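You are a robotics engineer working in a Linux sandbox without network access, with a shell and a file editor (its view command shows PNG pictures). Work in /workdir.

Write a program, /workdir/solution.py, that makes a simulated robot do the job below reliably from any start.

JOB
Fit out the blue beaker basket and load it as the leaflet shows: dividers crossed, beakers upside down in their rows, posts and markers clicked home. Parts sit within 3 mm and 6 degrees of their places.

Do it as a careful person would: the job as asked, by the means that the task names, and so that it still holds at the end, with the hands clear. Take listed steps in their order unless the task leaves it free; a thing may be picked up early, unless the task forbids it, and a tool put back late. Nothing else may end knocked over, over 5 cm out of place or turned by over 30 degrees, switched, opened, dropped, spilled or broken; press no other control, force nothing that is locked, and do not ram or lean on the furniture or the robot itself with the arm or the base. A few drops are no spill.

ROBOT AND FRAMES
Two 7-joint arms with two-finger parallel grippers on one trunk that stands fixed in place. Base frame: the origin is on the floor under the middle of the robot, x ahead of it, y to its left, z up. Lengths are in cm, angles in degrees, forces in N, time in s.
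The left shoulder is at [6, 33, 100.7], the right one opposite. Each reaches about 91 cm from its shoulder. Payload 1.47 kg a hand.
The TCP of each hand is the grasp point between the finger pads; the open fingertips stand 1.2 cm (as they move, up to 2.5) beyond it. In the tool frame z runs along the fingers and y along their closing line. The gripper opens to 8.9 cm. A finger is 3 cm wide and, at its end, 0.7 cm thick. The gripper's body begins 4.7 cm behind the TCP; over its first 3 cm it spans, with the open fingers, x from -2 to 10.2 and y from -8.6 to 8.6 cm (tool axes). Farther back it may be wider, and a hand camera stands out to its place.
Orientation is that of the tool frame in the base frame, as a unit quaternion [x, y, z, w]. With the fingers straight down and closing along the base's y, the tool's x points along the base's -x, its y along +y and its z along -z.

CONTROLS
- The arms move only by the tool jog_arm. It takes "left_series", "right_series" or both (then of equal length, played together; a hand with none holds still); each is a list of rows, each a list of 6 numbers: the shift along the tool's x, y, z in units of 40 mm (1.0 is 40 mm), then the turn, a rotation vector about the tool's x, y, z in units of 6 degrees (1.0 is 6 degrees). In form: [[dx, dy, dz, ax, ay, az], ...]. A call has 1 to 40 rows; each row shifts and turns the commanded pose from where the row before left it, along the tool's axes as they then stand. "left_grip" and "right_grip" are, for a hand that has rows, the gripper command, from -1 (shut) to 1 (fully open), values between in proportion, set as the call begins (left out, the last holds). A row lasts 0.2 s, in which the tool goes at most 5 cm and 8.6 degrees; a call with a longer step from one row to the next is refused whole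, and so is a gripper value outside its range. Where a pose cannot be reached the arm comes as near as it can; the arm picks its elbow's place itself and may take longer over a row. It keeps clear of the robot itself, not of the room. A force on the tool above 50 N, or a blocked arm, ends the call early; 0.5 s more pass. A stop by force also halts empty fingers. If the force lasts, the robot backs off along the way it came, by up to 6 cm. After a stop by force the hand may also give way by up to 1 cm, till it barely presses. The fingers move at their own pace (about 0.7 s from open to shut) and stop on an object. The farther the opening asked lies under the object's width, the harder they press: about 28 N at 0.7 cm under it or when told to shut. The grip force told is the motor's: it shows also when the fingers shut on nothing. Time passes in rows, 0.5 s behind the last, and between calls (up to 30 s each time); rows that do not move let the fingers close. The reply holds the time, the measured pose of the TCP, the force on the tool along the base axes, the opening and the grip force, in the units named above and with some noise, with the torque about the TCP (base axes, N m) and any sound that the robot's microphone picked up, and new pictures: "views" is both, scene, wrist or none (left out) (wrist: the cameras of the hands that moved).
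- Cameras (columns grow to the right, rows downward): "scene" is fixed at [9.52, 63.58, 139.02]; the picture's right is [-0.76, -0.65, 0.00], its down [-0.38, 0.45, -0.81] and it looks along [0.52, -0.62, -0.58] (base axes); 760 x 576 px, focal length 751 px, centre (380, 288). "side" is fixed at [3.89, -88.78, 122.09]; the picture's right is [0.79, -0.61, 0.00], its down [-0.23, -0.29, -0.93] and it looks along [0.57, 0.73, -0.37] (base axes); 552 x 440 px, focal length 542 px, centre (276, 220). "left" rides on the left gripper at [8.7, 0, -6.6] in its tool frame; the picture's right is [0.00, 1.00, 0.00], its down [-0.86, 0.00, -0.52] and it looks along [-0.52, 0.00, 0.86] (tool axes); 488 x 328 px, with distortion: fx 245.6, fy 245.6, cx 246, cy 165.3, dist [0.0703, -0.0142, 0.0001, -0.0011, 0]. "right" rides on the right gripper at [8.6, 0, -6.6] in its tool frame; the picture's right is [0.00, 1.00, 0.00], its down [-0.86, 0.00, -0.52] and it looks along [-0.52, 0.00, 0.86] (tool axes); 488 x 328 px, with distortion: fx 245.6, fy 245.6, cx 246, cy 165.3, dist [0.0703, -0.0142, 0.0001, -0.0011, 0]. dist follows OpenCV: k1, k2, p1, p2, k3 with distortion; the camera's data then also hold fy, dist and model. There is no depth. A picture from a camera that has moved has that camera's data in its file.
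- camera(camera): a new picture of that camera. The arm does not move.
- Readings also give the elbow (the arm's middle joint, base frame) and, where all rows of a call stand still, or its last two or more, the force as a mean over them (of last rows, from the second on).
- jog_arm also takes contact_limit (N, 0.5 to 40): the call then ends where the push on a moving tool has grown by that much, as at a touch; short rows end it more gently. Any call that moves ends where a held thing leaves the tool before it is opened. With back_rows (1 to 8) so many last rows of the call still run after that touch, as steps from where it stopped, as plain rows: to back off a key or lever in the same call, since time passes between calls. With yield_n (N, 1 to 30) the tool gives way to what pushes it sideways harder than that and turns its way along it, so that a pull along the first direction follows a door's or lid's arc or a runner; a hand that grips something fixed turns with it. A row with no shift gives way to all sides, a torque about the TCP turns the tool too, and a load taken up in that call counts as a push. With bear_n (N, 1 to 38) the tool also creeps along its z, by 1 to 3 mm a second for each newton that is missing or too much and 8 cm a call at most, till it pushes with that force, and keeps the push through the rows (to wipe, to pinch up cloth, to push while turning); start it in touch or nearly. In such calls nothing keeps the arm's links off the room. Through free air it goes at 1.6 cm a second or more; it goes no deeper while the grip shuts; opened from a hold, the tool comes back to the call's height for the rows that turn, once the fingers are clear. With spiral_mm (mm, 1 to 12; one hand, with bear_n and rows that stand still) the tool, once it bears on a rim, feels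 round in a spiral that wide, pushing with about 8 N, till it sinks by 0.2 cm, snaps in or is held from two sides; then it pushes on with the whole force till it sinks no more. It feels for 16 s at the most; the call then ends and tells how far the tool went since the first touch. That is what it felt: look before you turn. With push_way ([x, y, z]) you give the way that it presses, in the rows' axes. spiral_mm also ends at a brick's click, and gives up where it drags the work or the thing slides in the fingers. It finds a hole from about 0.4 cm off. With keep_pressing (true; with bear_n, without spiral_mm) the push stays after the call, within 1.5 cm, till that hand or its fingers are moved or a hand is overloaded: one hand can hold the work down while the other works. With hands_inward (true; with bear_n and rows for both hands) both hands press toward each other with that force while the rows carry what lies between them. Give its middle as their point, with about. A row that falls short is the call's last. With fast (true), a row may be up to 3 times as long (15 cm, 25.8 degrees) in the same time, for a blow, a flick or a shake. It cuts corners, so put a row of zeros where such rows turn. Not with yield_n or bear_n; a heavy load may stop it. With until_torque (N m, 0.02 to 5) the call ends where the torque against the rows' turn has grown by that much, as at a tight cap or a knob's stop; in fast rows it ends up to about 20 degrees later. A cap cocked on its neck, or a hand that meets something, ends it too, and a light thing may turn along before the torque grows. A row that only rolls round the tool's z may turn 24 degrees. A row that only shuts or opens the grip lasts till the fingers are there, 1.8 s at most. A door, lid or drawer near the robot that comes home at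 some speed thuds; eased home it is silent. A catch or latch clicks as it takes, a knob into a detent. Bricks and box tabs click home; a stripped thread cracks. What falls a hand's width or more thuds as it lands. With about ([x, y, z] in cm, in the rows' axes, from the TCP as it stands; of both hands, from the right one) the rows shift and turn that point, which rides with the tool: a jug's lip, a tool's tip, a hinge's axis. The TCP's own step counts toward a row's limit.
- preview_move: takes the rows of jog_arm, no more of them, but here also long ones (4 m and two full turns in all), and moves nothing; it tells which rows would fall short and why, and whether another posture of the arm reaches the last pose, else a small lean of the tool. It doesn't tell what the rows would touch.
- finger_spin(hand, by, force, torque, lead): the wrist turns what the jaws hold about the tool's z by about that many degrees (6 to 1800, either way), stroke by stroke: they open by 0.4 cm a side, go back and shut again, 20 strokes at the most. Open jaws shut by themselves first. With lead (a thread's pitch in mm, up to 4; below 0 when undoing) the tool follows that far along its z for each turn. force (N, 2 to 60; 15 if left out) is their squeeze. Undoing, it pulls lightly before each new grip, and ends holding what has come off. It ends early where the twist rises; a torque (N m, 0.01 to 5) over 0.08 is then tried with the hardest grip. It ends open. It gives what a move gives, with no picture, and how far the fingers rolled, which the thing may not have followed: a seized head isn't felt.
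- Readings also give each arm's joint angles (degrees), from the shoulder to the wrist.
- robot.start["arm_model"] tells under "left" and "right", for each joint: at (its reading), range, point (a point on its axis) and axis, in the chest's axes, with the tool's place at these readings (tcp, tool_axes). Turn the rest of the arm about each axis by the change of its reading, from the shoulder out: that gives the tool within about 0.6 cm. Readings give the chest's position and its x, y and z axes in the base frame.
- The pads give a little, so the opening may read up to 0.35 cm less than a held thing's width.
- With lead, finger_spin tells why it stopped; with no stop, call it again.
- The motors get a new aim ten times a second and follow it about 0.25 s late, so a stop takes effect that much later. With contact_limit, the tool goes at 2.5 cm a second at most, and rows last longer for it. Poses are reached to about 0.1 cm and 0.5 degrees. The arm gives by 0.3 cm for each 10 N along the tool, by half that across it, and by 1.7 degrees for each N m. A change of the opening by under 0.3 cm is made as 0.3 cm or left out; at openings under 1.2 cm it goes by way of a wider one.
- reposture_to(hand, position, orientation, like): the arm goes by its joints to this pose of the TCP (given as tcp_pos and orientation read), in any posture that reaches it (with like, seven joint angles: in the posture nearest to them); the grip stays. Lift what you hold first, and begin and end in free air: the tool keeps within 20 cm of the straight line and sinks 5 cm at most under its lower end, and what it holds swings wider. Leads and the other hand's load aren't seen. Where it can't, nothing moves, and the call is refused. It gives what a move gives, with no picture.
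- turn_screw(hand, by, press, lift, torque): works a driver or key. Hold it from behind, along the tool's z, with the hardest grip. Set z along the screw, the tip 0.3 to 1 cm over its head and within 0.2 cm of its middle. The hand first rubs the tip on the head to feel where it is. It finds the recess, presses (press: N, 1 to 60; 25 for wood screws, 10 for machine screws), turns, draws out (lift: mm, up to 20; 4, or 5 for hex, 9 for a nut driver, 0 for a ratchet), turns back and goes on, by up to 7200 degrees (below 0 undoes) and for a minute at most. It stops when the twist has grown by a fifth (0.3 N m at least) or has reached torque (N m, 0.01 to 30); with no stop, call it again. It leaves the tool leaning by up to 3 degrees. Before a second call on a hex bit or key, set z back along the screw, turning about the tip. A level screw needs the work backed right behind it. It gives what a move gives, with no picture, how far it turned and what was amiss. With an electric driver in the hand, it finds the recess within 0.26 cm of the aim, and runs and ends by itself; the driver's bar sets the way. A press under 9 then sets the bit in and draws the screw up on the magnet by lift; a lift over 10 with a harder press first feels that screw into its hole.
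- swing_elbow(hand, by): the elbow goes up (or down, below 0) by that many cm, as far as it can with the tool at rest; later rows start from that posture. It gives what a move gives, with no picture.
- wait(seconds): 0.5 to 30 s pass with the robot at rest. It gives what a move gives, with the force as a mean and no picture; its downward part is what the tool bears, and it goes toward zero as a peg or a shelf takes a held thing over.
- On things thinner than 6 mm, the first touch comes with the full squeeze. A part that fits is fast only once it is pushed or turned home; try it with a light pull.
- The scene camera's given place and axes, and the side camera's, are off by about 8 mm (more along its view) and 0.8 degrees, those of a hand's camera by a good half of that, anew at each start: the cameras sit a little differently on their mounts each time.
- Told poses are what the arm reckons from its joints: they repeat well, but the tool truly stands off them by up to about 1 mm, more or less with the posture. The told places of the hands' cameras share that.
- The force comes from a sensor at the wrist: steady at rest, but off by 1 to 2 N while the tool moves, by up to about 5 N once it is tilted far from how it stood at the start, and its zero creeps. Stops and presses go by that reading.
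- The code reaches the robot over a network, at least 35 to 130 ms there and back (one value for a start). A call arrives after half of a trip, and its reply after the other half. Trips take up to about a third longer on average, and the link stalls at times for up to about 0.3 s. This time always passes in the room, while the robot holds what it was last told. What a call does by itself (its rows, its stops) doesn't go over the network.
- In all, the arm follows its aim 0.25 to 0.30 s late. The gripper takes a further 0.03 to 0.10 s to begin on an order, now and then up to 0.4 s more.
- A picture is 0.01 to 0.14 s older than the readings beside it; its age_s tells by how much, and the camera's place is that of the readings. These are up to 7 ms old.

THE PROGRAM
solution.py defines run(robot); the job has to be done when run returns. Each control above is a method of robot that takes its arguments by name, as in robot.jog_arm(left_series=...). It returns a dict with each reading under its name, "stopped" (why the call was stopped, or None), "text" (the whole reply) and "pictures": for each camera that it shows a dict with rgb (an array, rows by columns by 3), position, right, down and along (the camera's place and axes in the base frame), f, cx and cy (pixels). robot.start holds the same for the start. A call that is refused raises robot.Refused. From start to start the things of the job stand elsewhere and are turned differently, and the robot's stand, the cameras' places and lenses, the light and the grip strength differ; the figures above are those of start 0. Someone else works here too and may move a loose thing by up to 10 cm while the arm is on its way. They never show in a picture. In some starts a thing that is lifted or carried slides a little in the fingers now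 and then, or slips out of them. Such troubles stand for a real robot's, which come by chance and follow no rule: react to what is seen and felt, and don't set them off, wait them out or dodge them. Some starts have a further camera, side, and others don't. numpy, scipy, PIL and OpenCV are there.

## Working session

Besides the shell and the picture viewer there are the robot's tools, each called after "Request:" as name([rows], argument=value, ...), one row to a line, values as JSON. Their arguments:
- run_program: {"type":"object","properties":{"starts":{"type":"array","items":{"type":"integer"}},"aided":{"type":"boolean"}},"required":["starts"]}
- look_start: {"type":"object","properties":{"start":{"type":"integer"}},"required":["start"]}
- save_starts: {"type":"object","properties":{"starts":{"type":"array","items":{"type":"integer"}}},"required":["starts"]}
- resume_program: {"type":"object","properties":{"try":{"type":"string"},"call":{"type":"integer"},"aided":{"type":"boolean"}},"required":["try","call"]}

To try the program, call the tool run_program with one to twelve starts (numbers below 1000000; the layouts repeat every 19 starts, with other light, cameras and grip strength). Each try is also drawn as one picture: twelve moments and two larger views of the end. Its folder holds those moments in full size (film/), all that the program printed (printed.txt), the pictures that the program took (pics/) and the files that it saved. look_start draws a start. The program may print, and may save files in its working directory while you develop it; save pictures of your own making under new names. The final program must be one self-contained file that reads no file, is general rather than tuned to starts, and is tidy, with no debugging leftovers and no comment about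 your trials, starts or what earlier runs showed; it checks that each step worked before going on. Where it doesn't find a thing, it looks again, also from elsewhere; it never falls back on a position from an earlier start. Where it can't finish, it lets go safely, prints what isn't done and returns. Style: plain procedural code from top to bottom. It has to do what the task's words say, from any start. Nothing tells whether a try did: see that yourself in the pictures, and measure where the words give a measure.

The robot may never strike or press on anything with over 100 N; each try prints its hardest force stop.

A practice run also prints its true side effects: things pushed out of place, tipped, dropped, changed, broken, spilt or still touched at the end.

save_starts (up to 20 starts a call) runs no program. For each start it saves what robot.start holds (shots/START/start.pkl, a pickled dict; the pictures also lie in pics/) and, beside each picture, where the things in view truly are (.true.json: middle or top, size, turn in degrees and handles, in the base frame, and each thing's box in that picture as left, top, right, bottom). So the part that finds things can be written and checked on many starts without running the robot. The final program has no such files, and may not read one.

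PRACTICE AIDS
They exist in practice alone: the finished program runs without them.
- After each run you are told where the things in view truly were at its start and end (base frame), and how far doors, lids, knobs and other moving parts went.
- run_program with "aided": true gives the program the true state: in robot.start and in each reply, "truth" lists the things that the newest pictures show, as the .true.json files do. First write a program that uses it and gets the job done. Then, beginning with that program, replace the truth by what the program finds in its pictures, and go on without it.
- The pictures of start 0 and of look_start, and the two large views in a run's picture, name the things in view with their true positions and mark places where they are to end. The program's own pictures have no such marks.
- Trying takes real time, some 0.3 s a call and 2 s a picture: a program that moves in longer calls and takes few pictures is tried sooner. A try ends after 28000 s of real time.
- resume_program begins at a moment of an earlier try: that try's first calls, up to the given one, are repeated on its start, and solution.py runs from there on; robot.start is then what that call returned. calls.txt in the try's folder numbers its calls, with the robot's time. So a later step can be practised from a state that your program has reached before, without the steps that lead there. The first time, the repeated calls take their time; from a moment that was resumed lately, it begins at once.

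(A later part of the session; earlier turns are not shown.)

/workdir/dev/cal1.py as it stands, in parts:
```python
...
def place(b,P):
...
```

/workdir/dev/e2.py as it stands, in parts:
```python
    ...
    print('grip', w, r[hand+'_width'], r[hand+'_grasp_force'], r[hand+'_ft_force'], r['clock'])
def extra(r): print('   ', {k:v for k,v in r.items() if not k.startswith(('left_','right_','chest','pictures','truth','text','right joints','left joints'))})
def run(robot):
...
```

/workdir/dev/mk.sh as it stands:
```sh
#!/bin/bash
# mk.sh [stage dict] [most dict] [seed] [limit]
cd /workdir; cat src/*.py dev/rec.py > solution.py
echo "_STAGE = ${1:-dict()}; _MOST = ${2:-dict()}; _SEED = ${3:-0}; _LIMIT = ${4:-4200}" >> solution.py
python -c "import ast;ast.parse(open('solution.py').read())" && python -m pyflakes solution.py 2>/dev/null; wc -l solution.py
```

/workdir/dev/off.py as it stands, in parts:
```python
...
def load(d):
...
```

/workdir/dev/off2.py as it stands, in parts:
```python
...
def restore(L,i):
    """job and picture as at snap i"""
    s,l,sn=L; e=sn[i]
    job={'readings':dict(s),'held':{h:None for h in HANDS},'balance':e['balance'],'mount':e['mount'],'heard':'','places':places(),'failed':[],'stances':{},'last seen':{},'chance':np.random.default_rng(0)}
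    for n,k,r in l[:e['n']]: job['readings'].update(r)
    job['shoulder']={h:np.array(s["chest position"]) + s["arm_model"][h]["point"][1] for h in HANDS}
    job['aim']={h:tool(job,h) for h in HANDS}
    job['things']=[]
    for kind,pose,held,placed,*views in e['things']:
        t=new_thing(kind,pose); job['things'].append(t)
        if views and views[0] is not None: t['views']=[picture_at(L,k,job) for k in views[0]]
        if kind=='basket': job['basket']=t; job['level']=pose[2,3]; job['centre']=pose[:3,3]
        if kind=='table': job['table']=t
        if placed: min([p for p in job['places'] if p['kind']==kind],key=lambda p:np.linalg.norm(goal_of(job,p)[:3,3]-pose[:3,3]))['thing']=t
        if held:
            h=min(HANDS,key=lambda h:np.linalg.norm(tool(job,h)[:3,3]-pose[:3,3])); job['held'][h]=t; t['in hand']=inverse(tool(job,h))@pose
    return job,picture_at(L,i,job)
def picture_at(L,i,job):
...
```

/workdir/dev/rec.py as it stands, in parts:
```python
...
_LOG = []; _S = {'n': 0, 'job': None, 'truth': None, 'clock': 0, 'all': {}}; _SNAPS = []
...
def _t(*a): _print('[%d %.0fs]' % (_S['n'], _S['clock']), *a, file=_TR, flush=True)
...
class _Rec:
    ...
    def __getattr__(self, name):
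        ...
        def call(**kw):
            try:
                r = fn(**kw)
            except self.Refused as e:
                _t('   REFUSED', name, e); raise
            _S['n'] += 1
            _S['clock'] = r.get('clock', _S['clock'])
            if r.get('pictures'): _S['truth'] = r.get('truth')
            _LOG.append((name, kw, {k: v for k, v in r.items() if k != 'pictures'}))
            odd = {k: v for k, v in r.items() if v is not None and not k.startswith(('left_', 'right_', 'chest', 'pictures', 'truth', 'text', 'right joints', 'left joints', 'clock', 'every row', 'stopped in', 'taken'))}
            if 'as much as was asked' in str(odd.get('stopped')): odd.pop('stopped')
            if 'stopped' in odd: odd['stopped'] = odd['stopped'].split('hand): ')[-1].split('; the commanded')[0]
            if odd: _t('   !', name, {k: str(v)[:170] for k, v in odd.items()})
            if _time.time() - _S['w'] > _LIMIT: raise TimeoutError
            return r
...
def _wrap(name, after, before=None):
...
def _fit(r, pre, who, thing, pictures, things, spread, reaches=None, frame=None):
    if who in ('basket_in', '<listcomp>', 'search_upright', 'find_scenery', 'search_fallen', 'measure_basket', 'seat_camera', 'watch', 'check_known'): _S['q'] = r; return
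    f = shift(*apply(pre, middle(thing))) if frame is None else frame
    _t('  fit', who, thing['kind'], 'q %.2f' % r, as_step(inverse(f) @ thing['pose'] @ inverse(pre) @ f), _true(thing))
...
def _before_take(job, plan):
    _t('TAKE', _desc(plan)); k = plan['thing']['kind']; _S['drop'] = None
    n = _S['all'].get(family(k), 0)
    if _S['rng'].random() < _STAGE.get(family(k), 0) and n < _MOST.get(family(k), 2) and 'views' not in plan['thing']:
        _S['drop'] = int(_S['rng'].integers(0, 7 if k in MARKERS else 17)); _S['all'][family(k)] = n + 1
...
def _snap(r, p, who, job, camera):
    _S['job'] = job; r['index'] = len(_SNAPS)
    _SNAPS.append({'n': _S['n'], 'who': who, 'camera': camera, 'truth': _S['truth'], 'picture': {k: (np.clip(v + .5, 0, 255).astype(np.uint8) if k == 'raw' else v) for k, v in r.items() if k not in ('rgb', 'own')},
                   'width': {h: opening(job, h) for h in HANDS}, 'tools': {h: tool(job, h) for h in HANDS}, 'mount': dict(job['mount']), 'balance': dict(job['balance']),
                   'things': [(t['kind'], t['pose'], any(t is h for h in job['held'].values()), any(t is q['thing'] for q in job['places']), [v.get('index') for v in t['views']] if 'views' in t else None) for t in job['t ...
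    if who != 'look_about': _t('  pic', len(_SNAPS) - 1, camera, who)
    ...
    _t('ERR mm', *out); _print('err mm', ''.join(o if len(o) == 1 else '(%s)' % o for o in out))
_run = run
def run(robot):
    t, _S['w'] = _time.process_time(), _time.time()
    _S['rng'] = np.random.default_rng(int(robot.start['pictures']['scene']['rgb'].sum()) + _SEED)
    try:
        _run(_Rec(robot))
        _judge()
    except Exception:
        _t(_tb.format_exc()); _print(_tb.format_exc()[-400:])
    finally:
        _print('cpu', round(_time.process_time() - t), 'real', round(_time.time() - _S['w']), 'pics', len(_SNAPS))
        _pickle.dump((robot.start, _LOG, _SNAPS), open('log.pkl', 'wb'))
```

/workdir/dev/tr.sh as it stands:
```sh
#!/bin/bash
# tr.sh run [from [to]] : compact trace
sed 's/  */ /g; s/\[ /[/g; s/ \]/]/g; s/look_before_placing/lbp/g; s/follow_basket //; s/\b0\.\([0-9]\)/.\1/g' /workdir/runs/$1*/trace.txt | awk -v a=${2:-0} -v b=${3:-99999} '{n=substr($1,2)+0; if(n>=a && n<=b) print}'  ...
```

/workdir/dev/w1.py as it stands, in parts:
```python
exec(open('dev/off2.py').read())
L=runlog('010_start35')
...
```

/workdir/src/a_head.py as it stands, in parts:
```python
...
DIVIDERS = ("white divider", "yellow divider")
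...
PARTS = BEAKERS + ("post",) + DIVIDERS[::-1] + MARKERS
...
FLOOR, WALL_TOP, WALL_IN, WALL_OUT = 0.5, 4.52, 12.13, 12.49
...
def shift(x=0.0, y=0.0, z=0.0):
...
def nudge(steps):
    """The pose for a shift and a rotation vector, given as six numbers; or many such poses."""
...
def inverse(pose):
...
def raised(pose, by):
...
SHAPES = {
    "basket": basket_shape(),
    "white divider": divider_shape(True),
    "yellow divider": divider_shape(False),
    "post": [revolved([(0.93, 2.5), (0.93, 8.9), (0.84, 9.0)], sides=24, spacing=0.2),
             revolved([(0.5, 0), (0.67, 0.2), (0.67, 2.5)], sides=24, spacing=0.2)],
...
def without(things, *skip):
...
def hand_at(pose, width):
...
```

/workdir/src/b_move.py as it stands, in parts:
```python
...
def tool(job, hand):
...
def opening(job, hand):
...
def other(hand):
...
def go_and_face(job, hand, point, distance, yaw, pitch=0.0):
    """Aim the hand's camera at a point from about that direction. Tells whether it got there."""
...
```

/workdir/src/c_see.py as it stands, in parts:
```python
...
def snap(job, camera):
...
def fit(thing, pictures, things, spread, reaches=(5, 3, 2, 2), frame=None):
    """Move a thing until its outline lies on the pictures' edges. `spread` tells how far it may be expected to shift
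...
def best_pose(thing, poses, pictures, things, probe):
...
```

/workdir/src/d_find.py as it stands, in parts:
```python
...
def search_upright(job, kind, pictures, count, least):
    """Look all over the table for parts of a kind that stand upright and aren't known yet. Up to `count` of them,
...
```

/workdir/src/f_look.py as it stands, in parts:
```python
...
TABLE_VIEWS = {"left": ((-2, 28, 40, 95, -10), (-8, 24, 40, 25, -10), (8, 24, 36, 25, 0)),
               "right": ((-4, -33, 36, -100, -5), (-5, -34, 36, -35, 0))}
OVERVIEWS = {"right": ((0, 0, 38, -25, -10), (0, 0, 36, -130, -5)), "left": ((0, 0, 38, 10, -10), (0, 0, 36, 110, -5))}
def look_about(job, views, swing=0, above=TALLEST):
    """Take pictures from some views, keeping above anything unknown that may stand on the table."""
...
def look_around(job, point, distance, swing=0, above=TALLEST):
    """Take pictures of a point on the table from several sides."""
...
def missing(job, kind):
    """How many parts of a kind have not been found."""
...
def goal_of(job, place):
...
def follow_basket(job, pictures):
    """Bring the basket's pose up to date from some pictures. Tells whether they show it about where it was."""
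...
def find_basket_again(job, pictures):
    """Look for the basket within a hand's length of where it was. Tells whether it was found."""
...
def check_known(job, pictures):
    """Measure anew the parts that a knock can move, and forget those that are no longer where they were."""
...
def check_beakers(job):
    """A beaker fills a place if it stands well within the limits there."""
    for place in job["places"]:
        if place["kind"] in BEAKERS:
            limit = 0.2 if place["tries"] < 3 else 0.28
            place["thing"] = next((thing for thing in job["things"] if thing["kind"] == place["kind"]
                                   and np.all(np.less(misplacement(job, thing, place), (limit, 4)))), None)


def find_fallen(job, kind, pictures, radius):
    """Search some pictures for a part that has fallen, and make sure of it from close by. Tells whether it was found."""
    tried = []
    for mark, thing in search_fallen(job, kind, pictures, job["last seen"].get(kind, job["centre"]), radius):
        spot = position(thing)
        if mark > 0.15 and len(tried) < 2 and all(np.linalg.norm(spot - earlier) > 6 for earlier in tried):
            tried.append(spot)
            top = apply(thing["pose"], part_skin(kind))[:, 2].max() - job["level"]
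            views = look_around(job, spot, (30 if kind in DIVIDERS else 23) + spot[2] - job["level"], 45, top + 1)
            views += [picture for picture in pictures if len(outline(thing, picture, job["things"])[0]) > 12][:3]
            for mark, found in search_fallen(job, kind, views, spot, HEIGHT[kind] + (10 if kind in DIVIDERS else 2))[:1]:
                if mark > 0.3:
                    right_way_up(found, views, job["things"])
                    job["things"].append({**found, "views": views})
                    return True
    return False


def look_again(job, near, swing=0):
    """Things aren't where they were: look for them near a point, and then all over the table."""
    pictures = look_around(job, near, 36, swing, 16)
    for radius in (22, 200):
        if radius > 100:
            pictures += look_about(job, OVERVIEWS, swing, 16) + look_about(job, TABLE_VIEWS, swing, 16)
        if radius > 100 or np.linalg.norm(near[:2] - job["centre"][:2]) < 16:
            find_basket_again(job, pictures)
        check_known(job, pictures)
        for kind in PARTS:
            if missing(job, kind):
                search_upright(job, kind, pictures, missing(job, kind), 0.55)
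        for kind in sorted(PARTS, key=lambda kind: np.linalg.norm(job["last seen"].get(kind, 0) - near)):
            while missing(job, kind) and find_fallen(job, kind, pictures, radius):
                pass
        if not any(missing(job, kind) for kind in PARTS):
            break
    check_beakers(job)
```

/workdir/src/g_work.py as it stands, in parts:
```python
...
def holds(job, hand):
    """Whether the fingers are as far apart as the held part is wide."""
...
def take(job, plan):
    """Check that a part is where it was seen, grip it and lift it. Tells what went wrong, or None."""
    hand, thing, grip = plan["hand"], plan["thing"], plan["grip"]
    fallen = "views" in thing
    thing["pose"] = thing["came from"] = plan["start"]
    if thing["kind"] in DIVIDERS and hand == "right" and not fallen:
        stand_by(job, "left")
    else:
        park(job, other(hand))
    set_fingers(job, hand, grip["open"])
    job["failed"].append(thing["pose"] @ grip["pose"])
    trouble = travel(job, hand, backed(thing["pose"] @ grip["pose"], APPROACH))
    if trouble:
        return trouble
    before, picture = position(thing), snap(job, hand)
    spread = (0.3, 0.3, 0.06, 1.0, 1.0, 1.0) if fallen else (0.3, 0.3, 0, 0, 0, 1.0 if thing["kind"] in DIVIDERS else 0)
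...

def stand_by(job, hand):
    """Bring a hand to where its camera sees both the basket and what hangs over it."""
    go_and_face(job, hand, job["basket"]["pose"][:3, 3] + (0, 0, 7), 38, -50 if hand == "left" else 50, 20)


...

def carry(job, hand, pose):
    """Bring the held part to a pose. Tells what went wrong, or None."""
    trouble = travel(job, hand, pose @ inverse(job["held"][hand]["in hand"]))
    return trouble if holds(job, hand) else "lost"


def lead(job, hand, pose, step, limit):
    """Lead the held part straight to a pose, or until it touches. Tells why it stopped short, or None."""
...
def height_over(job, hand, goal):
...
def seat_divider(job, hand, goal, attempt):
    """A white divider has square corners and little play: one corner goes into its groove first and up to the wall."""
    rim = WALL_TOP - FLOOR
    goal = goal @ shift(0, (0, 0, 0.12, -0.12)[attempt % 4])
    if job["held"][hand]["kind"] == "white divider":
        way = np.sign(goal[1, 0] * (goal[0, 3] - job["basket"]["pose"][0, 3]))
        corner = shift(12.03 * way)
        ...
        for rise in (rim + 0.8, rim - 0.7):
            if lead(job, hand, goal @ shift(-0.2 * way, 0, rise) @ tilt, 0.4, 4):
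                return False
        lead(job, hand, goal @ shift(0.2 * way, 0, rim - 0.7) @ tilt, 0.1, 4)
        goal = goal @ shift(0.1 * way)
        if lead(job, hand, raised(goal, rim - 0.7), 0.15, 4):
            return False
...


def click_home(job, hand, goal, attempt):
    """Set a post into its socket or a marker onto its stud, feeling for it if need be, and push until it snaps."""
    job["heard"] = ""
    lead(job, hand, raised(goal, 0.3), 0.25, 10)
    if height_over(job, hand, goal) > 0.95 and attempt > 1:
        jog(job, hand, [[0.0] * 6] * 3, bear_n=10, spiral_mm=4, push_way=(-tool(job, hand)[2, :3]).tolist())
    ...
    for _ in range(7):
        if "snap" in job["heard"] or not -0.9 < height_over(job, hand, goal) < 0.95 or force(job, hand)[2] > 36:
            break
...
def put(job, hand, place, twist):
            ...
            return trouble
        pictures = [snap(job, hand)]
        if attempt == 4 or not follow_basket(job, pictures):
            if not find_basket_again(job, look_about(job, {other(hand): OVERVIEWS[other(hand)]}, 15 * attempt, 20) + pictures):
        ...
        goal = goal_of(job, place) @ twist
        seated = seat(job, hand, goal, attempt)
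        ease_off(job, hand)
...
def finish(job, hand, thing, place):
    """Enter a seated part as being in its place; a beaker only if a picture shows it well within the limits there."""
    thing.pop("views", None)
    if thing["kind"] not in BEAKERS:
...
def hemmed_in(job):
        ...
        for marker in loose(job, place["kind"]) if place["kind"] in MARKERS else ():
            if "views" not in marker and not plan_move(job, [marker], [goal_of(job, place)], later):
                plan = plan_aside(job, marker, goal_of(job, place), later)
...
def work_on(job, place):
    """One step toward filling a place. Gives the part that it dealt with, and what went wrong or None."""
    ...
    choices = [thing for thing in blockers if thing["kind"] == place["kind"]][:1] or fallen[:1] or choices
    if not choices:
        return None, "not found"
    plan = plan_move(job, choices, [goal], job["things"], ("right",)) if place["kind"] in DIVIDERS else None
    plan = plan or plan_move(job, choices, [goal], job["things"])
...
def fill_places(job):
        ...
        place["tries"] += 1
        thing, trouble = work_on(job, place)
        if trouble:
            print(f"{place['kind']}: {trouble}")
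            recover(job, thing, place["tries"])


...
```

```bash
cd /workdir; head -5 runs/010_start35/calls.txt; tail -2 runs/010_start35/calls.txt; python - <<'E'
import re
def sub(f, a, b):
    s=open(f).read(); assert s.count(a)==1, (f, a, s.count(a)); open(f,'w').write(s.replace(a,b))
g='src/g_work.py'
sub(g, '''        stand_by(job, "left")
''', '''        stand_by(job, "left", thing["kind"])
''')
s=open(g).read()
a=s.index('def stand_by'); b=s.index('def carry')
s=s[:a]+'''def stand_by(job, hand, kind):
    """Bring a hand to where its camera sees both the basket and a part that hangs over it, a divider from its side."""
    yaw = 10 if kind == "white divider" else 50
    go_and_face(job, hand, job["basket"]["pose"][:3, 3] + (0, 0, 7), 38, -yaw if hand == "left" else yaw, 20)


def measure_in_hand(job, hand, pictures):
    """Find how a part sits in the fingers, where it may have slid or swung, if the pictures show it well enough."""
    thing, frame = job["held"][hand], tool(job, hand) @ shift(z=1.2)
    spread = (0.3, 0.03, 0.5, 0.3, 4.0 if "views" in thing else 1.5, 0.3)
    others, tries = without(job["things"], thing), [dict(thing)]
    marks = [fit(tries[0], pictures, others, spread, (10, 6, 3, 2), frame)]
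    if marks[0] < 0.5:
        slides = np.arange(-2, 2.1, 0.4)
        steps = [(x, 0, z, 0, angle, 0) for x in slides for z in slides for angle in range(-45, 46, 3)]
        tries.append({**thing, "pose": best_pose(thing, frame @ nudge(steps) @ inverse(frame) @ thing["pose"], pictures, others, 0.3)})
        marks.append(fit(tries[1], pictures, others, spread, (6, 4, 3, 2), frame) - 0.2)
    if max(marks) > 0.25:
        thing["pose"] = tries[np.argmax(marks)]["pose"]
        thing["in hand"] = inverse(tool(job, hand)) @ thing["pose"]


def look_before_placing(job, hand, from_both):
    """Measure the basket and the part that hangs over it, with the other hand's camera too if need be.
    Tells whether the basket was found."""
    pictures = [snap(job, hand)]
    found = follow_basket(job, pictures)
    if from_both or not found:
        stand_by(job, other(hand), job["held"][hand]["kind"])
        side, basket = snap(job, other(hand)), dict(job["basket"])
        side["own"].append(hand_at(tool(job, hand), opening(job, hand)))
        pictures.append(side)
        if not found:
            found = find_basket_again(job, pictures)
        elif fit(basket, [side], without(job["things"], job["basket"]), [0.2] * 6) > 0.5:
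            side["pose"] = job["basket"]["pose"] @ inverse(basket["pose"]) @ side["pose"]
    measure_in_hand(job, hand, pictures)
    return found


'''+s[b:]
a=s.index('        pictures = [snap(job, hand)]\n        if attempt == 4'); b=s.index('        seated = seat(')
s=s[:a]+'''        found = look_before_placing(job, hand, thing["kind"] in DIVIDERS or attempt > 1)
        if not (found and holds(job, hand)):
            return "lost" if found else "basket not found"
        goal = goal_of(job, place) @ twist
        if np.linalg.norm(goal[:2, 3] - above[:2, 3]) > 0.7:
            continue
'''+s[b:]
open(g,'w').write(s)
sub(g, '''    rim = WALL_TOP - FLOOR
    goal = goal @ shift(0, (0, 0, 0.12, -0.12)[attempt % 4])''', '''    rim, play = WALL_TOP - FLOOR, 0.45 if attempt % 3 else 0.2
    goal = goal @ shift(0, (0, 0, 0.12, -0.12)[attempt % 4])''')
sub(g, 'goal @ shift(-0.2 * way, 0, rise)', 'goal @ shift(-play * way, 0, rise)')
sub(g, 'goal @ shift(0.2 * way, 0, rim - 0.7)', 'goal @ shift(play * way, 0, rim - 0.7)')
sub(g, 'goal = goal @ shift(0.1 * way)', 'goal = goal @ shift((play - 0.1) * way)')
sub(g, '''    job["heard"] = ""
    lead(job, hand, raised(goal, 0.3), 0.25, 10)
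    if height_over(job, hand, goal) > 0.95 and attempt > 1:''', '''    job["heard"], entered = "", 1.8 if job["held"][hand]["kind"] == "post" else 0.95
    lead(job, hand, raised(goal, 0.3), 0.25, 10)
    if height_over(job, hand, goal) > entered and attempt > 1:''')
sub(g, 'not -0.9 < height_over(job, hand, goal) < 0.95 or', 'not -0.9 < height_over(job, hand, goal) < entered or')
sub(g, '''    if not choices:
        return None, "not found"''', '''    if not choices:
        place["tries"] += 2
        return None, "not found"''')
sub(g, '''        thing, trouble = work_on(job, place)
''', '''        try:
            thing, trouble = work_on(job, place)
        except job["robot"].Refused as refusal:
            thing, trouble = None, str(refusal)
''')
f='src/f_look.py'
sub(f, '''            limit = 0.2 if place["tries"] < 3 else 0.28''', '''            limit = 0.2 if place["thing"] is None and place["tries"] < 3 else 0.26''')
sub(f, 'if mark > 0.3:\n                    right_way_up', 'if mark > 0.37:\n                    right_way_up')
s=open(f).read()
a=s.index('    pictures = look_around(job, near, 36, swing, 16)'); b=s.index('        if not any(missing')
s=s[:a]+'''    pictures = look_about(job, OVERVIEWS, swing, 16)
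    find_basket_again(job, pictures)
    pictures = look_around(job, near, 36, swing, 16) + pictures
    for radius in (22, 200):
        if radius > 100:
            pictures += look_about(job, TABLE_VIEWS, swing, 16)
        check_known(job, pictures)
        for kind in PARTS:
            if missing(job, kind):
                search_upright(job, kind, pictures, missing(job, kind), 0.5)
        for kind in PARTS:
            while missing(job, kind) and find_fallen(job, kind, pictures, radius):
                pass
'''+s[b:]
open(f,'w').write(s)
r='dev/rec.py'
sub(r, "'seat_camera', 'watch', 'check_known')", "'seat_camera', 'look_before_placing', 'check_known')")
sub(r, "if not k.startswith" if 0 else "'every row', 'stopped in', 'taken'", "'every row', 'stopped in', 'taken', 'stops so far'")
sub(r, '''_run = run
def run(robot):
    t, _S['w'] = _time.process_time(), _time.time()
    _S['rng'] = np.random.default_rng(int(robot.start['pictures']['scene']['rgb'].sum()) + _SEED)
    try:
        _run(_Rec(robot))
''', '''_JOBS = {}
def _keep(job, place):
    slim = {k: v for k, v in job.items() if k not in ('robot', 'stances', 'readings')}
    shapes = [(t, t.pop('shape')) for t in job['things']]
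    views = [(t, t['views']) for t in job['things'] if 'views' in t]
    for t, v in views: t['views'] = []
    _JOBS[_S['n']] = _pickle.dumps(slim)
    for t, s in shapes: t['shape'] = s
    for t, v in views: t['views'] = v
    _t('WORK', place['kind'], place['tries'])
_wrap('work_on', lambda *a: None, _keep)
_plain_survey = survey
def survey(job):
    if not _RESUME: return _plain_survey(job)
    job.update(_pickle.loads(_S['old'][1][_RESUME[1]]))
    for t in job['things']: t['shape'] = SHAPES[t['kind']]
    return True
_run = run
def run(robot):
    t, _S['w'] = _time.process_time(), _time.time()
    rec = _Rec(robot)
    if _RESUME:
        _S['old'] = _pickle.load(open('/workdir/runs/%s/jobs.pkl' % _RESUME[0], 'rb')); _S['n'] = _RESUME[1]
        old_log = _pickle.load(open('/workdir/runs/%s/log.pkl' % _RESUME[0], 'rb'))[1][:_RESUME[1]]; _LOG.extend(old_log)
        rec.start = dict(_S['old'][0])
        for e in old_log: rec.start.update({k: v for k, v in e[2].items() if k != 'pictures'})
    _S['rng'] = np.random.default_rng(int(rec.start['pictures']['scene']['rgb'].sum()) + _SEED)
    try:
        _run(rec)
''')
sub(r, '''        _pickle.dump((robot.start, _LOG, _SNAPS), open('log.pkl', 'wb'))''', '''        _pickle.dump((rec.start, _LOG, _SNAPS), open('log.pkl', 'wb'))
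        _pickle.dump((rec.start, _JOBS), open('jobs.pkl', 'wb'))''')
sub('dev/mk.sh', '_LIMIT = ${4:-4200}', '_LIMIT = ${4:-2300}; _RESUME = ${5:-None}')
E
sed -i 's/^# mk.sh.*/# mk.sh [stage dict] [most dict] [seed] [limit] [resume (run, call)]/' dev/mk.sh; dev/mk.sh "dict(marker=.9,post=.3)" "dict(marker=3,post=2)"
```

```text
1 1.6 s preview_move
2 5.4 s jog_arm
3 7.0 s reposture_to
4 7.1 s preview_move
5 11.0 s jog_arm
715 1179.2 s preview_move
716 1184.7 s jog_arm
2061 solution.py
```

```bash
cd /workdir; grep -n '"views"' src/*.py | cut -c1-150; sed -i 's/"views" in /"fallen" in /g; s/"views" not in /"fallen" not in /g; s/pop("views", None)/pop("fallen", None)/; s/{\*\*found, "views": views}/{**found, "fallen": True}/' src/*.py; grep -c '"views"' src/*.py
python - <<'E'
def sub(f, a, b):
    s=open(f).read(); assert s.count(a)==1, (f, a, s.count(a)); open(f,'w').write(s.replace(a,b))
r='dev/rec.py'
sub(r, '''    views = [(t, t['views']) for t in job['things'] if 'views' in t]
    for t, v in views: t['views'] = []
''', '')
sub(r, '''    for t, v in views: t['views'] = v
''', '')
sub(r, "and 'views' not in plan['thing']", "and 'fallen' not in plan['thing']")
sub(r, "[v.get('index') for v in t['views']] if 'views' in t else None", "t.get('fallen')")
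sub('dev/off2.py', "t['views']=[picture_at(L,k,job) for k in views[0]]", "t['fallen']=True")
E
sed -i "s/'views'/'fallen'/g" dev/p3.py dev/p1.py; dev/mk.sh "dict(marker=.9,post=.3)" "dict(marker=3,post=2)"
```

```text
src/e_plan.py:115:        job["stances"][key] = stances(job, hand, thing, [thing["pose"]], grip, without(things, thing), "views" in thing)
src/f_look.py:162:            spread = (0.4, 0.4, 0.03, 0, 0, 1.0) if "views" not in thing else (0.3, 0.3, 0.2, 2, 2, 2)
src/f_look.py:191:                    job["things"].append({**found, "views": views})
src/g_work.py:30:    fallen = "views" in thing
src/g_work.py:68:    spread = (0.3, 0.03, 0.5, 0.3, 4.0 if "views" in thing else 1.5, 0.3)
src/g_work.py:212:    thing.pop("views", None)
src/g_work.py:237:    thing.pop("views", None)
src/g_work.py:323:            if "views" not in marker and not plan_move(job, [marker], [goal_of(job, place)], later):
src/g_work.py:342:    fallen = [thing for thing in choices if "views" in thing]
src/g_work.py:349:    if plan and (plan["cost"] < 7 or "views" not in plan["thing"]):
src/a_head.py:0
src/b_move.py:0
src/c_see.py:0
src/d_find.py:0
src/e_plan.py:0
src/f_look.py:0
src/g_work.py:0
2058 solution.py
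```

Request:
run_program(starts=[30,35,40,41,45,47], aided=true)

```text
start 30: the program ran to its end; ended at 2144 s after 1172 calls; force stops 0; side effects: green marker on the floor; orange marker on the floor; picture: runs/011_start30/film.png
truly, at the start (base frame, cm): beaker basket middle [66.8, 0.0, 76.2], turned -90.0 degrees; yellow divider middle [63.4, -37.9, 77.3], turned -98.0 degrees; white divider middle [59.4, -37.3, 77.3], turned -98.0 degrees; yellow divider middle [55.5, -36.7, 77.3], turned -98.0 degrees; white divider middle [51.5, -36.2, 77.3], turned -98.0 degrees; red beaker middle [73.1, 28.5, 79.2], turned 90.0 degrees; red beaker middle [64.0, 37.1, 79.2], turned 90.0 degrees; red beaker middle [82.3, 20.0, 79.2], turned 90.0 degrees; white beaker middle [63.9, 20.1, 78.7], turned 90.0 degrees; white beaker middle [82.4, 37.0, 78.7], turned 90.0 degrees; white beaker middle [73.2, 37.0, 78.7], turned 90.0 degrees; steel beaker middle [82.3, 28.5, 78.2], turned 90.0 degrees; steel beaker middle [73.1, 20.0, 78.2], turned 90.0 degrees; steel beaker middle [63.9, 28.6, 78.2], turned 90.0 degrees; stacking post middle [52.7, 39.5, 79.1], turned 90.0 degrees; stacking post middle [52.7, 35.3, 79.1], turned 90.0 degrees
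truly, at the end (base frame, cm): beaker basket middle [67.0, 0.3, 76.2], turned -89.0 degrees; yellow divider middle [67.4, -3.7, 77.2], turned 0.0 degrees; white divider middle [71.3, 0.4, 77.2], turned -89.0 degrees; yellow divider middle [67.3, 4.4, 77.2], turned 0.0 degrees; white divider middle [63.3, 0.3, 77.2], turned -89.0 degrees; red beaker middle [75.4, -7.5, 79.3], turned 61.0 degrees; red beaker middle [75.4, 0.4, 79.3], turned 61.0 degrees; red beaker middle [75.2, 8.6, 79.3], turned 80.0 degrees; white beaker middle [67.4, -7.7, 78.8], turned 98.0 degrees; white beaker middle [67.2, 8.4, 78.8], turned 71.0 degrees; white beaker middle [67.2, 0.4, 78.8], turned 60.0 degrees; steel beaker middle [59.2, 8.3, 78.3], turned 71.0 degrees; steel beaker middle [59.3, -7.8, 78.3], turned 60.0 degrees; steel beaker middle [59.2, 0.3, 78.3], turned 61.0 degrees; stacking post middle [54.3, -12.9, 80.5], turned 41.0 degrees; stacking post middle [54.0, 13.3, 80.5], turned 110.0 degrees
Not done: orange marker, green marker
err mm 1101211121221--21
cpu 297 real 1908 pics 215

start 35: the program ran to its end; ended at 1553 s after 936 calls; force stops 0; side effects: green marker on the floor; picture: runs/011_start35/film.png
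truly, at the start (base frame, cm): beaker basket middle [51.8, -10.0, 76.2], turned -90.0 degrees; yellow divider middle [48.6, -47.1, 77.3], turned -107.0 degrees; white divider middle [44.8, -46.0, 77.3], turned -107.0 degrees; yellow divider middle [41.0, -44.8, 77.3], turned -107.0 degrees; white divider middle [37.2, -43.6, 77.3], turned -107.0 degrees; red beaker middle [57.6, 19.5, 79.2], turned 90.0 degrees; red beaker middle [48.4, 28.0, 79.2], turned 90.0 degrees; red beaker middle [66.8, 11.0, 79.2], turned 90.0 degrees; white beaker middle [48.4, 11.0, 78.7], turned 90.0 degrees; white beaker middle [66.8, 28.0, 78.7], turned 90.0 degrees; white beaker middle [57.6, 28.0, 78.7], turned 90.0 degrees; steel beaker middle [66.8, 19.5, 78.2], turned 90.0 degrees; steel beaker middle [57.6, 11.0, 78.2], turned 90.0 degrees; steel beaker middle [48.4, 19.5, 78.2], turned 90.0 degrees; stacking post middle [37.7, 29.5, 79.1], turned 90.0 degrees; stacking post middle [37.7, 25.3, 79.1], turned 90.0 degrees
truly, at the end (base frame, cm): beaker basket middle [51.7, -10.0, 76.2], turned -90.0 degrees; yellow divider middle [52.0, -5.9, 77.2], turned 0.0 degrees; white divider middle [56.0, -10.0, 77.2], turned 90.0 degrees; yellow divider middle [52.0, -14.0, 77.2], turned 0.0 degrees; white divider middle [48.0, -9.9, 77.2], turned -90.0 degrees; red beaker middle [60.0, -9.9, 79.3], turned 60.0 degrees; red beaker middle [59.9, -1.9, 79.3], turned 62.0 degrees; red beaker middle [60.0, -18.1, 79.3], turned 73.0 degrees; white beaker middle [52.0, -18.0, 78.8], turned 60.0 degrees; white beaker middle [51.9, -1.9, 78.8], turned 60.0 degrees; white beaker middle [52.1, -9.9, 78.8], turned 55.0 degrees; steel beaker middle [44.1, -1.9, 78.3], turned 60.0 degrees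; steel beaker middle [43.9, -18.0, 78.3], turned 60.0 degrees; steel beaker middle [44.0, -9.9, 78.3], turned 70.0 degrees; stacking post middle [38.9, 3.2, 80.5], turned 50.0 degrees; stacking post middle [38.8, -23.1, 80.5], turned 40.0 degrees
Not done: green marker
err mm 1111122112111--10
cpu 164 real 1376 pics 157

start 40: the program ran to its end; ended at 1243 s after 705 calls; force stops 0; side effects: orange marker on the floor; picture: runs/011_start40/film.png
truly, at the start (base frame, cm): beaker basket middle [56.8, 5.0, 76.2], turned -90.0 degrees; yellow divider middle [56.2, -31.9, 77.3], turned -90.0 degrees; white divider middle [52.2, -31.9, 77.3], turned -90.0 degrees; yellow divider middle [48.2, -31.9, 77.3], turned -90.0 degrees; white divider middle [44.2, -31.9, 77.3], turned -90.0 degrees; red beaker middle [62.6, 34.5, 79.2], turned 90.0 degrees; red beaker middle [53.4, 43.0, 79.2], turned 90.0 degrees; red beaker middle [71.8, 26.0, 79.2], turned 90.0 degrees; white beaker middle [53.4, 26.0, 78.7], turned 90.0 degrees; white beaker middle [71.8, 43.0, 78.7], turned 90.0 degrees; white beaker middle [62.6, 43.0, 78.7], turned 90.0 degrees; steel beaker middle [71.8, 34.5, 78.2], turned 90.0 degrees; steel beaker middle [62.6, 26.0, 78.2], turned 90.0 degrees; steel beaker middle [53.4, 34.5, 78.2], turned 90.0 degrees; stacking post middle [44.0, 45.0, 79.1], turned 91.0 degrees; stacking post middle [44.1, 40.8, 79.1], turned 91.0 degrees
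truly, at the end (base frame, cm): beaker basket middle [57.0, 5.0, 76.2], turned -90.0 degrees; yellow divider middle [57.4, 1.0, 77.2], turned 0.0 degrees; white divider middle [61.4, 5.0, 77.2], turned -90.0 degrees; yellow divider middle [57.4, 9.0, 77.2], turned 0.0 degrees; white divider middle [53.4, 5.0, 77.2], turned -90.0 degrees; red beaker middle [65.4, 5.2, 79.3], turned 61.0 degrees; red beaker middle [65.3, 13.0, 79.3], turned 60.0 degrees; red beaker middle [65.4, -3.0, 79.3], turned 60.0 degrees; white beaker middle [57.4, -3.1, 78.8], turned 60.0 degrees; white beaker middle [57.3, 13.0, 78.8], turned 61.0 degrees; white beaker middle [57.3, 5.0, 78.8], turned 50.0 degrees; steel beaker middle [49.3, 13.0, 78.3], turned 70.0 degrees; steel beaker middle [49.4, -3.1, 78.3], turned 61.0 degrees; steel beaker middle [49.3, 4.9, 78.3], turned 51.0 degrees; stacking post middle [44.2, 18.1, 80.5], turned 51.0 degrees; stacking post middle [44.3, -8.2, 80.5], turned 32.0 degrees
Not done: orange marker
err mm 0000121111111--10
cpu 130 real 1042 pics 129

start 41: the program ran to its end; ended at 1465 s after 819 calls; force stops 0; side effects: none; picture: runs/011_start41/film.png
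truly, at the start (base frame, cm): beaker basket middle [51.8, 5.0, 76.2], turned -90.0 degrees; yellow divider middle [47.3, -25.1, 77.3], turned -81.0 degrees; white divider middle [43.4, -25.7, 77.3], turned -81.0 degrees; yellow divider middle [39.4, -26.3, 77.3], turned -81.0 degrees; white divider middle [35.5, -27.0, 77.3], turned -81.0 degrees; red beaker middle [57.6, 34.5, 79.2], turned 90.0 degrees; red beaker middle [48.4, 43.0, 79.2], turned 90.0 degrees; red beaker middle [66.8, 26.0, 79.2], turned 90.0 degrees; white beaker middle [48.4, 26.0, 78.7], turned 90.0 degrees; white beaker middle [66.8, 43.0, 78.7], turned 90.0 degrees; white beaker middle [57.6, 43.0, 78.7], turned 90.0 degrees; steel beaker middle [66.8, 34.5, 78.2], turned 90.0 degrees; steel beaker middle [57.6, 26.0, 78.2], turned 90.0 degrees; steel beaker middle [48.4, 34.5, 78.2], turned 90.0 degrees; stacking post middle [39.0, 44.6, 79.1], turned 87.0 degrees; stacking post middle [38.8, 40.4, 79.1], turned 87.0 degrees
truly, at the end (base frame, cm): beaker basket middle [51.5, 4.9, 76.2], turned -90.0 degrees; yellow divider middle [51.8, 0.9, 77.2], turned 0.0 degrees; white divider middle [55.8, 4.9, 77.2], turned -90.0 degrees; yellow divider middle [51.8, 8.9, 77.2], turned 0.0 degrees; white divider middle [47.8, 4.9, 77.2], turned -90.0 degrees; red beaker middle [59.8, -3.1, 79.3], turned 50.0 degrees; red beaker middle [59.8, 12.9, 79.3], turned 60.0 degrees; red beaker middle [59.8, 5.0, 79.3], turned 71.0 degrees; white beaker middle [51.9, -3.1, 78.8], turned 61.0 degrees; white beaker middle [51.8, 13.0, 78.8], turned 61.0 degrees; white beaker middle [51.8, 4.9, 78.8], turned 50.0 degrees; steel beaker middle [43.7, 12.9, 78.3], turned 60.0 degrees; steel beaker middle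 [43.8, -3.1, 78.3], turned 51.0 degrees; steel beaker middle [43.7, 5.0, 78.3], turned 51.0 degrees; stacking post middle [38.6, 18.0, 80.5], turned 48.0 degrees; stacking post middle [38.7, -8.3, 80.5], turned 28.0 degrees
Not done: orange marker
err mm 0001111111111--11
cpu 119 real 1171 pics 145

start 45: the program ran to its end; ended at 1504 s after 888 calls; force stops 0; side effects: green marker on the floor; picture: runs/011_start45/film.png
truly, at the start (base frame, cm): beaker basket middle [61.8, 5.0, 76.2], turned -90.0 degrees; yellow divider middle [59.0, -31.0, 77.3], turned -89.0 degrees; white divider middle [55.0, -31.1, 77.3], turned -89.0 degrees; yellow divider middle [51.0, -31.2, 77.3], turned -89.0 degrees; white divider middle [47.0, -31.3, 77.3], turned -89.0 degrees; red beaker middle [68.4, 34.9, 79.2], turned 90.0 degrees; red beaker middle [59.1, 43.3, 79.2], turned 90.0 degrees; red beaker middle [77.6, 26.4, 79.2], turned 90.0 degrees; white beaker middle [59.2, 26.3, 78.7], turned 90.0 degrees; white beaker middle [77.5, 43.4, 78.7], turned 90.0 degrees; white beaker middle [68.3, 43.4, 78.7], turned 90.0 degrees; steel beaker middle [77.6, 34.9, 78.2], turned 90.0 degrees; steel beaker middle [68.4, 26.4, 78.2], turned 90.0 degrees; steel beaker middle [59.2, 34.8, 78.2], turned 90.0 degrees; stacking post middle [48.9, 43.6, 79.1], turned 89.0 degrees; stacking post middle [48.8, 39.4, 79.1], turned 89.0 degrees
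truly, at the end (base frame, cm): beaker basket middle [62.1, 4.7, 76.2], turned -89.0 degrees; yellow divider middle [62.5, 0.7, 77.2], turned 1.0 degrees; white divider middle [58.4, 4.7, 77.2], turned -89.0 degrees; yellow divider middle [62.4, 8.7, 77.2], turned 1.0 degrees; white divider middle [66.5, 4.7, 77.2], turned -89.0 degrees; red beaker middle [70.5, -3.2, 79.3], turned 61.0 degrees; red beaker middle [70.4, 13.0, 79.3], turned 62.0 degrees; red beaker middle [70.4, 4.8, 79.3], turned 80.0 degrees; white beaker middle [62.6, -3.3, 78.8], turned 64.0 degrees; white beaker middle [62.4, 12.8, 78.8], turned -29.0 degrees; white beaker middle [62.4, 4.8, 78.8], turned 51.0 degrees; steel beaker middle [54.5, -3.4, 78.3], turned 54.0 degrees; steel beaker middle [54.4, 4.6, 78.3], turned 71.0 degrees; steel beaker middle [54.2, 12.7, 78.3], turned 71.0 degrees; stacking post middle [49.1, 17.7, 80.5], turned 47.0 degrees; stacking post middle [49.4, -8.6, 80.5], turned 40.0 degrees
Not done: green marker
err mm 1100111111101--11
cpu 150 real 1278 pics 162

start 47: the program ran to its end; ended at 1621 s after 1057 calls; force stops 0; side effects: orange marker on the floor; picture: runs/011_start47/film.png
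truly, at the start (base frame, cm): beaker basket middle [51.8, 10.0, 76.2], turned -90.0 degrees; yellow divider middle [48.0, -23.9, 77.3], turned -105.0 degrees; white divider middle [44.1, -22.9, 77.3], turned -105.0 degrees; yellow divider middle [40.3, -21.9, 77.3], turned -105.0 degrees; white divider middle [36.4, -20.8, 77.3], turned -105.0 degrees; red beaker middle [57.6, 39.5, 79.2], turned 90.0 degrees; red beaker middle [48.4, 48.0, 79.2], turned 90.0 degrees; red beaker middle [66.8, 31.0, 79.2], turned 90.0 degrees; white beaker middle [48.4, 31.0, 78.7], turned 90.0 degrees; white beaker middle [66.8, 48.0, 78.7], turned 90.0 degrees; white beaker middle [57.6, 48.0, 78.7], turned 90.0 degrees; steel beaker middle [66.8, 39.5, 78.2], turned 90.0 degrees; steel beaker middle [57.6, 31.0, 78.2], turned 90.0 degrees; steel beaker middle [48.4, 39.5, 78.2], turned 90.0 degrees; stacking post middle [37.7, 49.5, 79.1], turned 90.0 degrees; stacking post middle [37.7, 45.3, 79.1], turned 90.0 degrees
truly, at the end (base frame, cm): beaker basket middle [52.1, 9.9, 76.2], turned -91.0 degrees; yellow divider middle [52.3, 5.9, 77.2], turned -1.0 degrees; white divider middle [48.4, 9.9, 77.2], turned -91.0 degrees; yellow divider middle [52.5, 13.8, 77.7], turned -1.0 degrees; white divider middle [56.4, 9.8, 77.2], turned -91.0 degrees; red beaker middle [60.2, 1.7, 79.3], turned 49.0 degrees; red beaker middle [60.4, 17.9, 79.3], turned 48.0 degrees; red beaker middle [60.4, 9.9, 79.3], turned 70.0 degrees; white beaker middle [52.2, 2.0, 78.8], turned 59.0 degrees; white beaker middle [52.5, 18.1, 78.8], turned 59.0 degrees; white beaker middle [52.3, 10.0, 78.8], turned 49.0 degrees; steel beaker middle [44.8, 18.0, 78.3], turned 57.0 degrees; steel beaker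 middle [44.2, 2.2, 78.3], turned 52.0 degrees; steel beaker middle [44.3, 10.2, 78.3], turned 49.0 degrees; stacking post middle [39.5, 23.3, 80.5], turned 39.0 degrees; stacking post middle [39.0, -3.0, 80.5], turned 19.0 degrees
, 0, 1), (6, 4, 2, 2))
  File "solution.py", line 1941, in w
    r = fn(*a, **k); after(r, pre, _sys._getframe(1).f_code.co_name, *a, **k); return r
  File "solution.py", line 712, in fit
    points, normals, offsets, good = map(np.concatenate, zip(*[measure(thing, p, things, reach) for p in pictures]))
    ^^^^^^^^^^^^^^^^^^^^^^^^^^^^^^
ValueError: not enough values to unpack (expected 4, got 0)

cpu 223 real 1659 pics 177
```

```bash
cd /workdir; for s in 30 35 40 41 45 47; do echo "== $s"; dev/tr.sh 011_start$s | grep "SAY\|STAGED\|TAKE.*marker\|TAKE.*relay" | sed 's/; the commanded.*//; s/ w 2.0 cost/ c/' | cut -c1-130 | uniq -f2 | head -24; done
```

```text
== 30
[220 348s] SAY white beaker: lost
[387 637s] STAGED DROP post [63.2 11.9 90.2]
[387 637s] SAY post: lost
[459 789s] STAGED DROP post [69.9 21.8 83.6]
[459 789s] SAY post: lost
[562 995s] SAY post: not where it was seen
[608 1097s] TAKE post left tilt 1->1 yaw 145->145 w 1.9 cost 1.9(.9) from [70.8 21.5 75.4] to relay
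[640 1171s] TAKE orange marker left tilt 5->5 yaw 180->-179 c 2.4(.5) from [48.2 40.7 75.1] to [53.5 -6.8 77.]
[654 1197s] STAGED DROP orange marker [44.8 25.8 79.4]
[654 1197s] SAY orange marker: lost
[701 1282s] SAY orange marker: not found
[875 1567s] TAKE green marker left tilt 5->5 yaw 30->0 c 2.2(.5) from [56.9 24.5 75.4] to [53.3 7.1 77.]
[889 1603s] STAGED DROP green marker [50.4 18.1 79.9]
[889 1603s] SAY green marker: lost
[941 1700s] TAKE green marker right tilt 10->10 yaw 20->0 c 1.8(.5) from [50.1 18.6 75.4] to [53.3 7.1 77.]
[953 1732s] STAGED DROP green marker [47.2 11.6 80.9]
[953 1732s] SAY green marker: lost
[1004 1833s] SAY green marker: not found
[1172 2144s] SAY Not done: orange marker, green marker
== 35
[56 99s] SAY white divider: lost
[105 201s] TAKE white divider left tilt 13->13 yaw -104->-104 w 5.4 cost 2.2(.8) from [55.8 -15.5 77.4] to relay
[534 799s] STAGED DROP post [65. 3.3 84.6]
[534 799s] SAY post: lost
[648 1014s] TAKE orange marker right tilt 4->5 yaw 20->-1 c 1.8(.5) from [32.5 .3 75.2] to [38. -16.8 77.]
[663 1042s] STAGED DROP orange marker [36.5 -12. 81.1]
[663 1042s] SAY orange marker: lost
[694 1093s] TAKE orange marker left tilt 4->5 yaw 0->-1 c 1.8(.5) from [35. -7.1 75.2] to [37.9 -16.7 77.]
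[714 1133s] TAKE green marker left tilt 9->10 yaw 0->-1 c 1.7(.5) from [33.5 10.4 75.3] to [38.1 -2.6 77.]
[727 1154s] STAGED DROP green marker [31.3 2.4 80.7]
[727 1154s] SAY green marker: lost
[779 1242s] SAY green marker: not found
[936 1553s] SAY Not done: green marker
== 40
[409 638s] TAKE orange marker left tilt 5->5 yaw -120->180 c 2.1(.5) from [37.4 38.2 75.2] to [43.5 -2.1 77.]
[423 660s] STAGED DROP orange marker [39.7 23.2 82.2]
[423 660s] SAY orange marker: lost
[458 733s] TAKE orange marker right tilt 10->10 yaw 20->0 c 2.4(.5) from [40.2 31.6 75.1] to [43.5 -2.1 77.]
[465 754s] SAY orange marker: not where it was seen
[491 803s] TAKE orange marker left tilt 9->10 yaw 170->-180 c 2.3(.5) from [40. 31.7 75.2] to [43.5 -2.1 77.]
[503 825s] STAGED DROP orange marker [36.6 18.9 79.7]
[503 825s] SAY orange marker: lost
[569 961s] SAY orange marker: not found
[666 1161s] TAKE green marker left tilt 5->5 yaw 0->0 c 1.7(.5) from [38.7 10.1 75.1] to [43.5 11.9 77.]
[705 1243s] SAY Not done: orange marker
== 41
[357 540s] STAGED DROP post [59.2 21.1 83.9]
[357 540s] SAY post: lost
[404 649s] TAKE post left tilt 1->1 yaw 178->178 w 1.9 cost 2.7(1.5) from [59.1 35.3 75.3] to relay
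[484 796s] TAKE orange marker right tilt 5->5 yaw -160->-180 c 1.9(.5) from [34. 19.7 75.2] to [37.9 -2.1 77.]
[500 823s] STAGED DROP orange marker [36.6 6. 81.5]
[500 823s] SAY orange marker: lost
[533 886s] SAY orange marker: out of reach
[781 1395s] TAKE green marker right tilt 10->10 yaw -30->0 c 1.9(.5) from [33.9 13.9 75.1] to [37.9 11.9 77.]
[819 1465s] SAY Not done: orange marker
== 45
[153 232s] SAY red beaker: lost
[440 702s] STAGED DROP post [52.9 35.8 90.]
[440 702s] SAY post: lost
[556 904s] TAKE orange marker left tilt 5->5 yaw 180->-179 c 1.8(.5) from [42.8 2.6 75.1] to [48.7 -2.4 77.]
[575 932s] TAKE green marker left tilt 9->10 yaw -150->-179 c 1.8(.5) from [43. 42. 75.4] to [48.3 11.6 77.]
[588 952s] STAGED DROP green marker [39.6 32.5 79.6]
[588 952s] SAY green marker: lost
[635 1032s] SAY green marker: not found
[888 1504s] SAY Not done: green marker
== 47
[399 595s] TAKE orange marker left tilt 9->10 yaw -10->-180 c 2.6(.5) from [31.6 42. 75.1] to [38.1 2.9 77.]
[412 616s] STAGED DROP orange marker [29.3 36.2 78.8]
[412 616s] SAY orange marker: lost
[460 699s] SAY orange marker: not found
[601 975s] TAKE green marker left tilt 5->5 yaw -170->-180 c 2.4(.5) from [42.6 30.6 75.4] to [38.1 16.9 77.]
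[616 1011s] STAGED DROP green marker [39.1 19.7 88.3]
[616 1011s] SAY green marker: lost
[667 1105s] TAKE green marker left tilt 15->15 yaw 90->-180 c 3.0(1.0) from [38.8 26. 75.] to [38.1 16.8 77.]
[674 1127s] SAY green marker: not where it was seen
[719 1203s] TAKE green marker left tilt 4->5 yaw 120->-180 c 3.3(1.4) from [38.9 26.1 75.] to [38.1 16.8 77.]
[761 1300s] SAY green marker: no click
[811 1398s] TAKE green marker right tilt 9->10 yaw 0->0 c 2.2(.5) from [30.8 18. 74.7] to [38.9 16.5 77.]
[816 1420s] SAY green marker: not where it was seen
[864 1505s] TAKE green marker right tilt 5->5 yaw 30->0 c 2.3(.5) from [30.9 18. 74.8] to [38.9 16.5 77.]
[901 1588s] SAY green marker: basket not found
```

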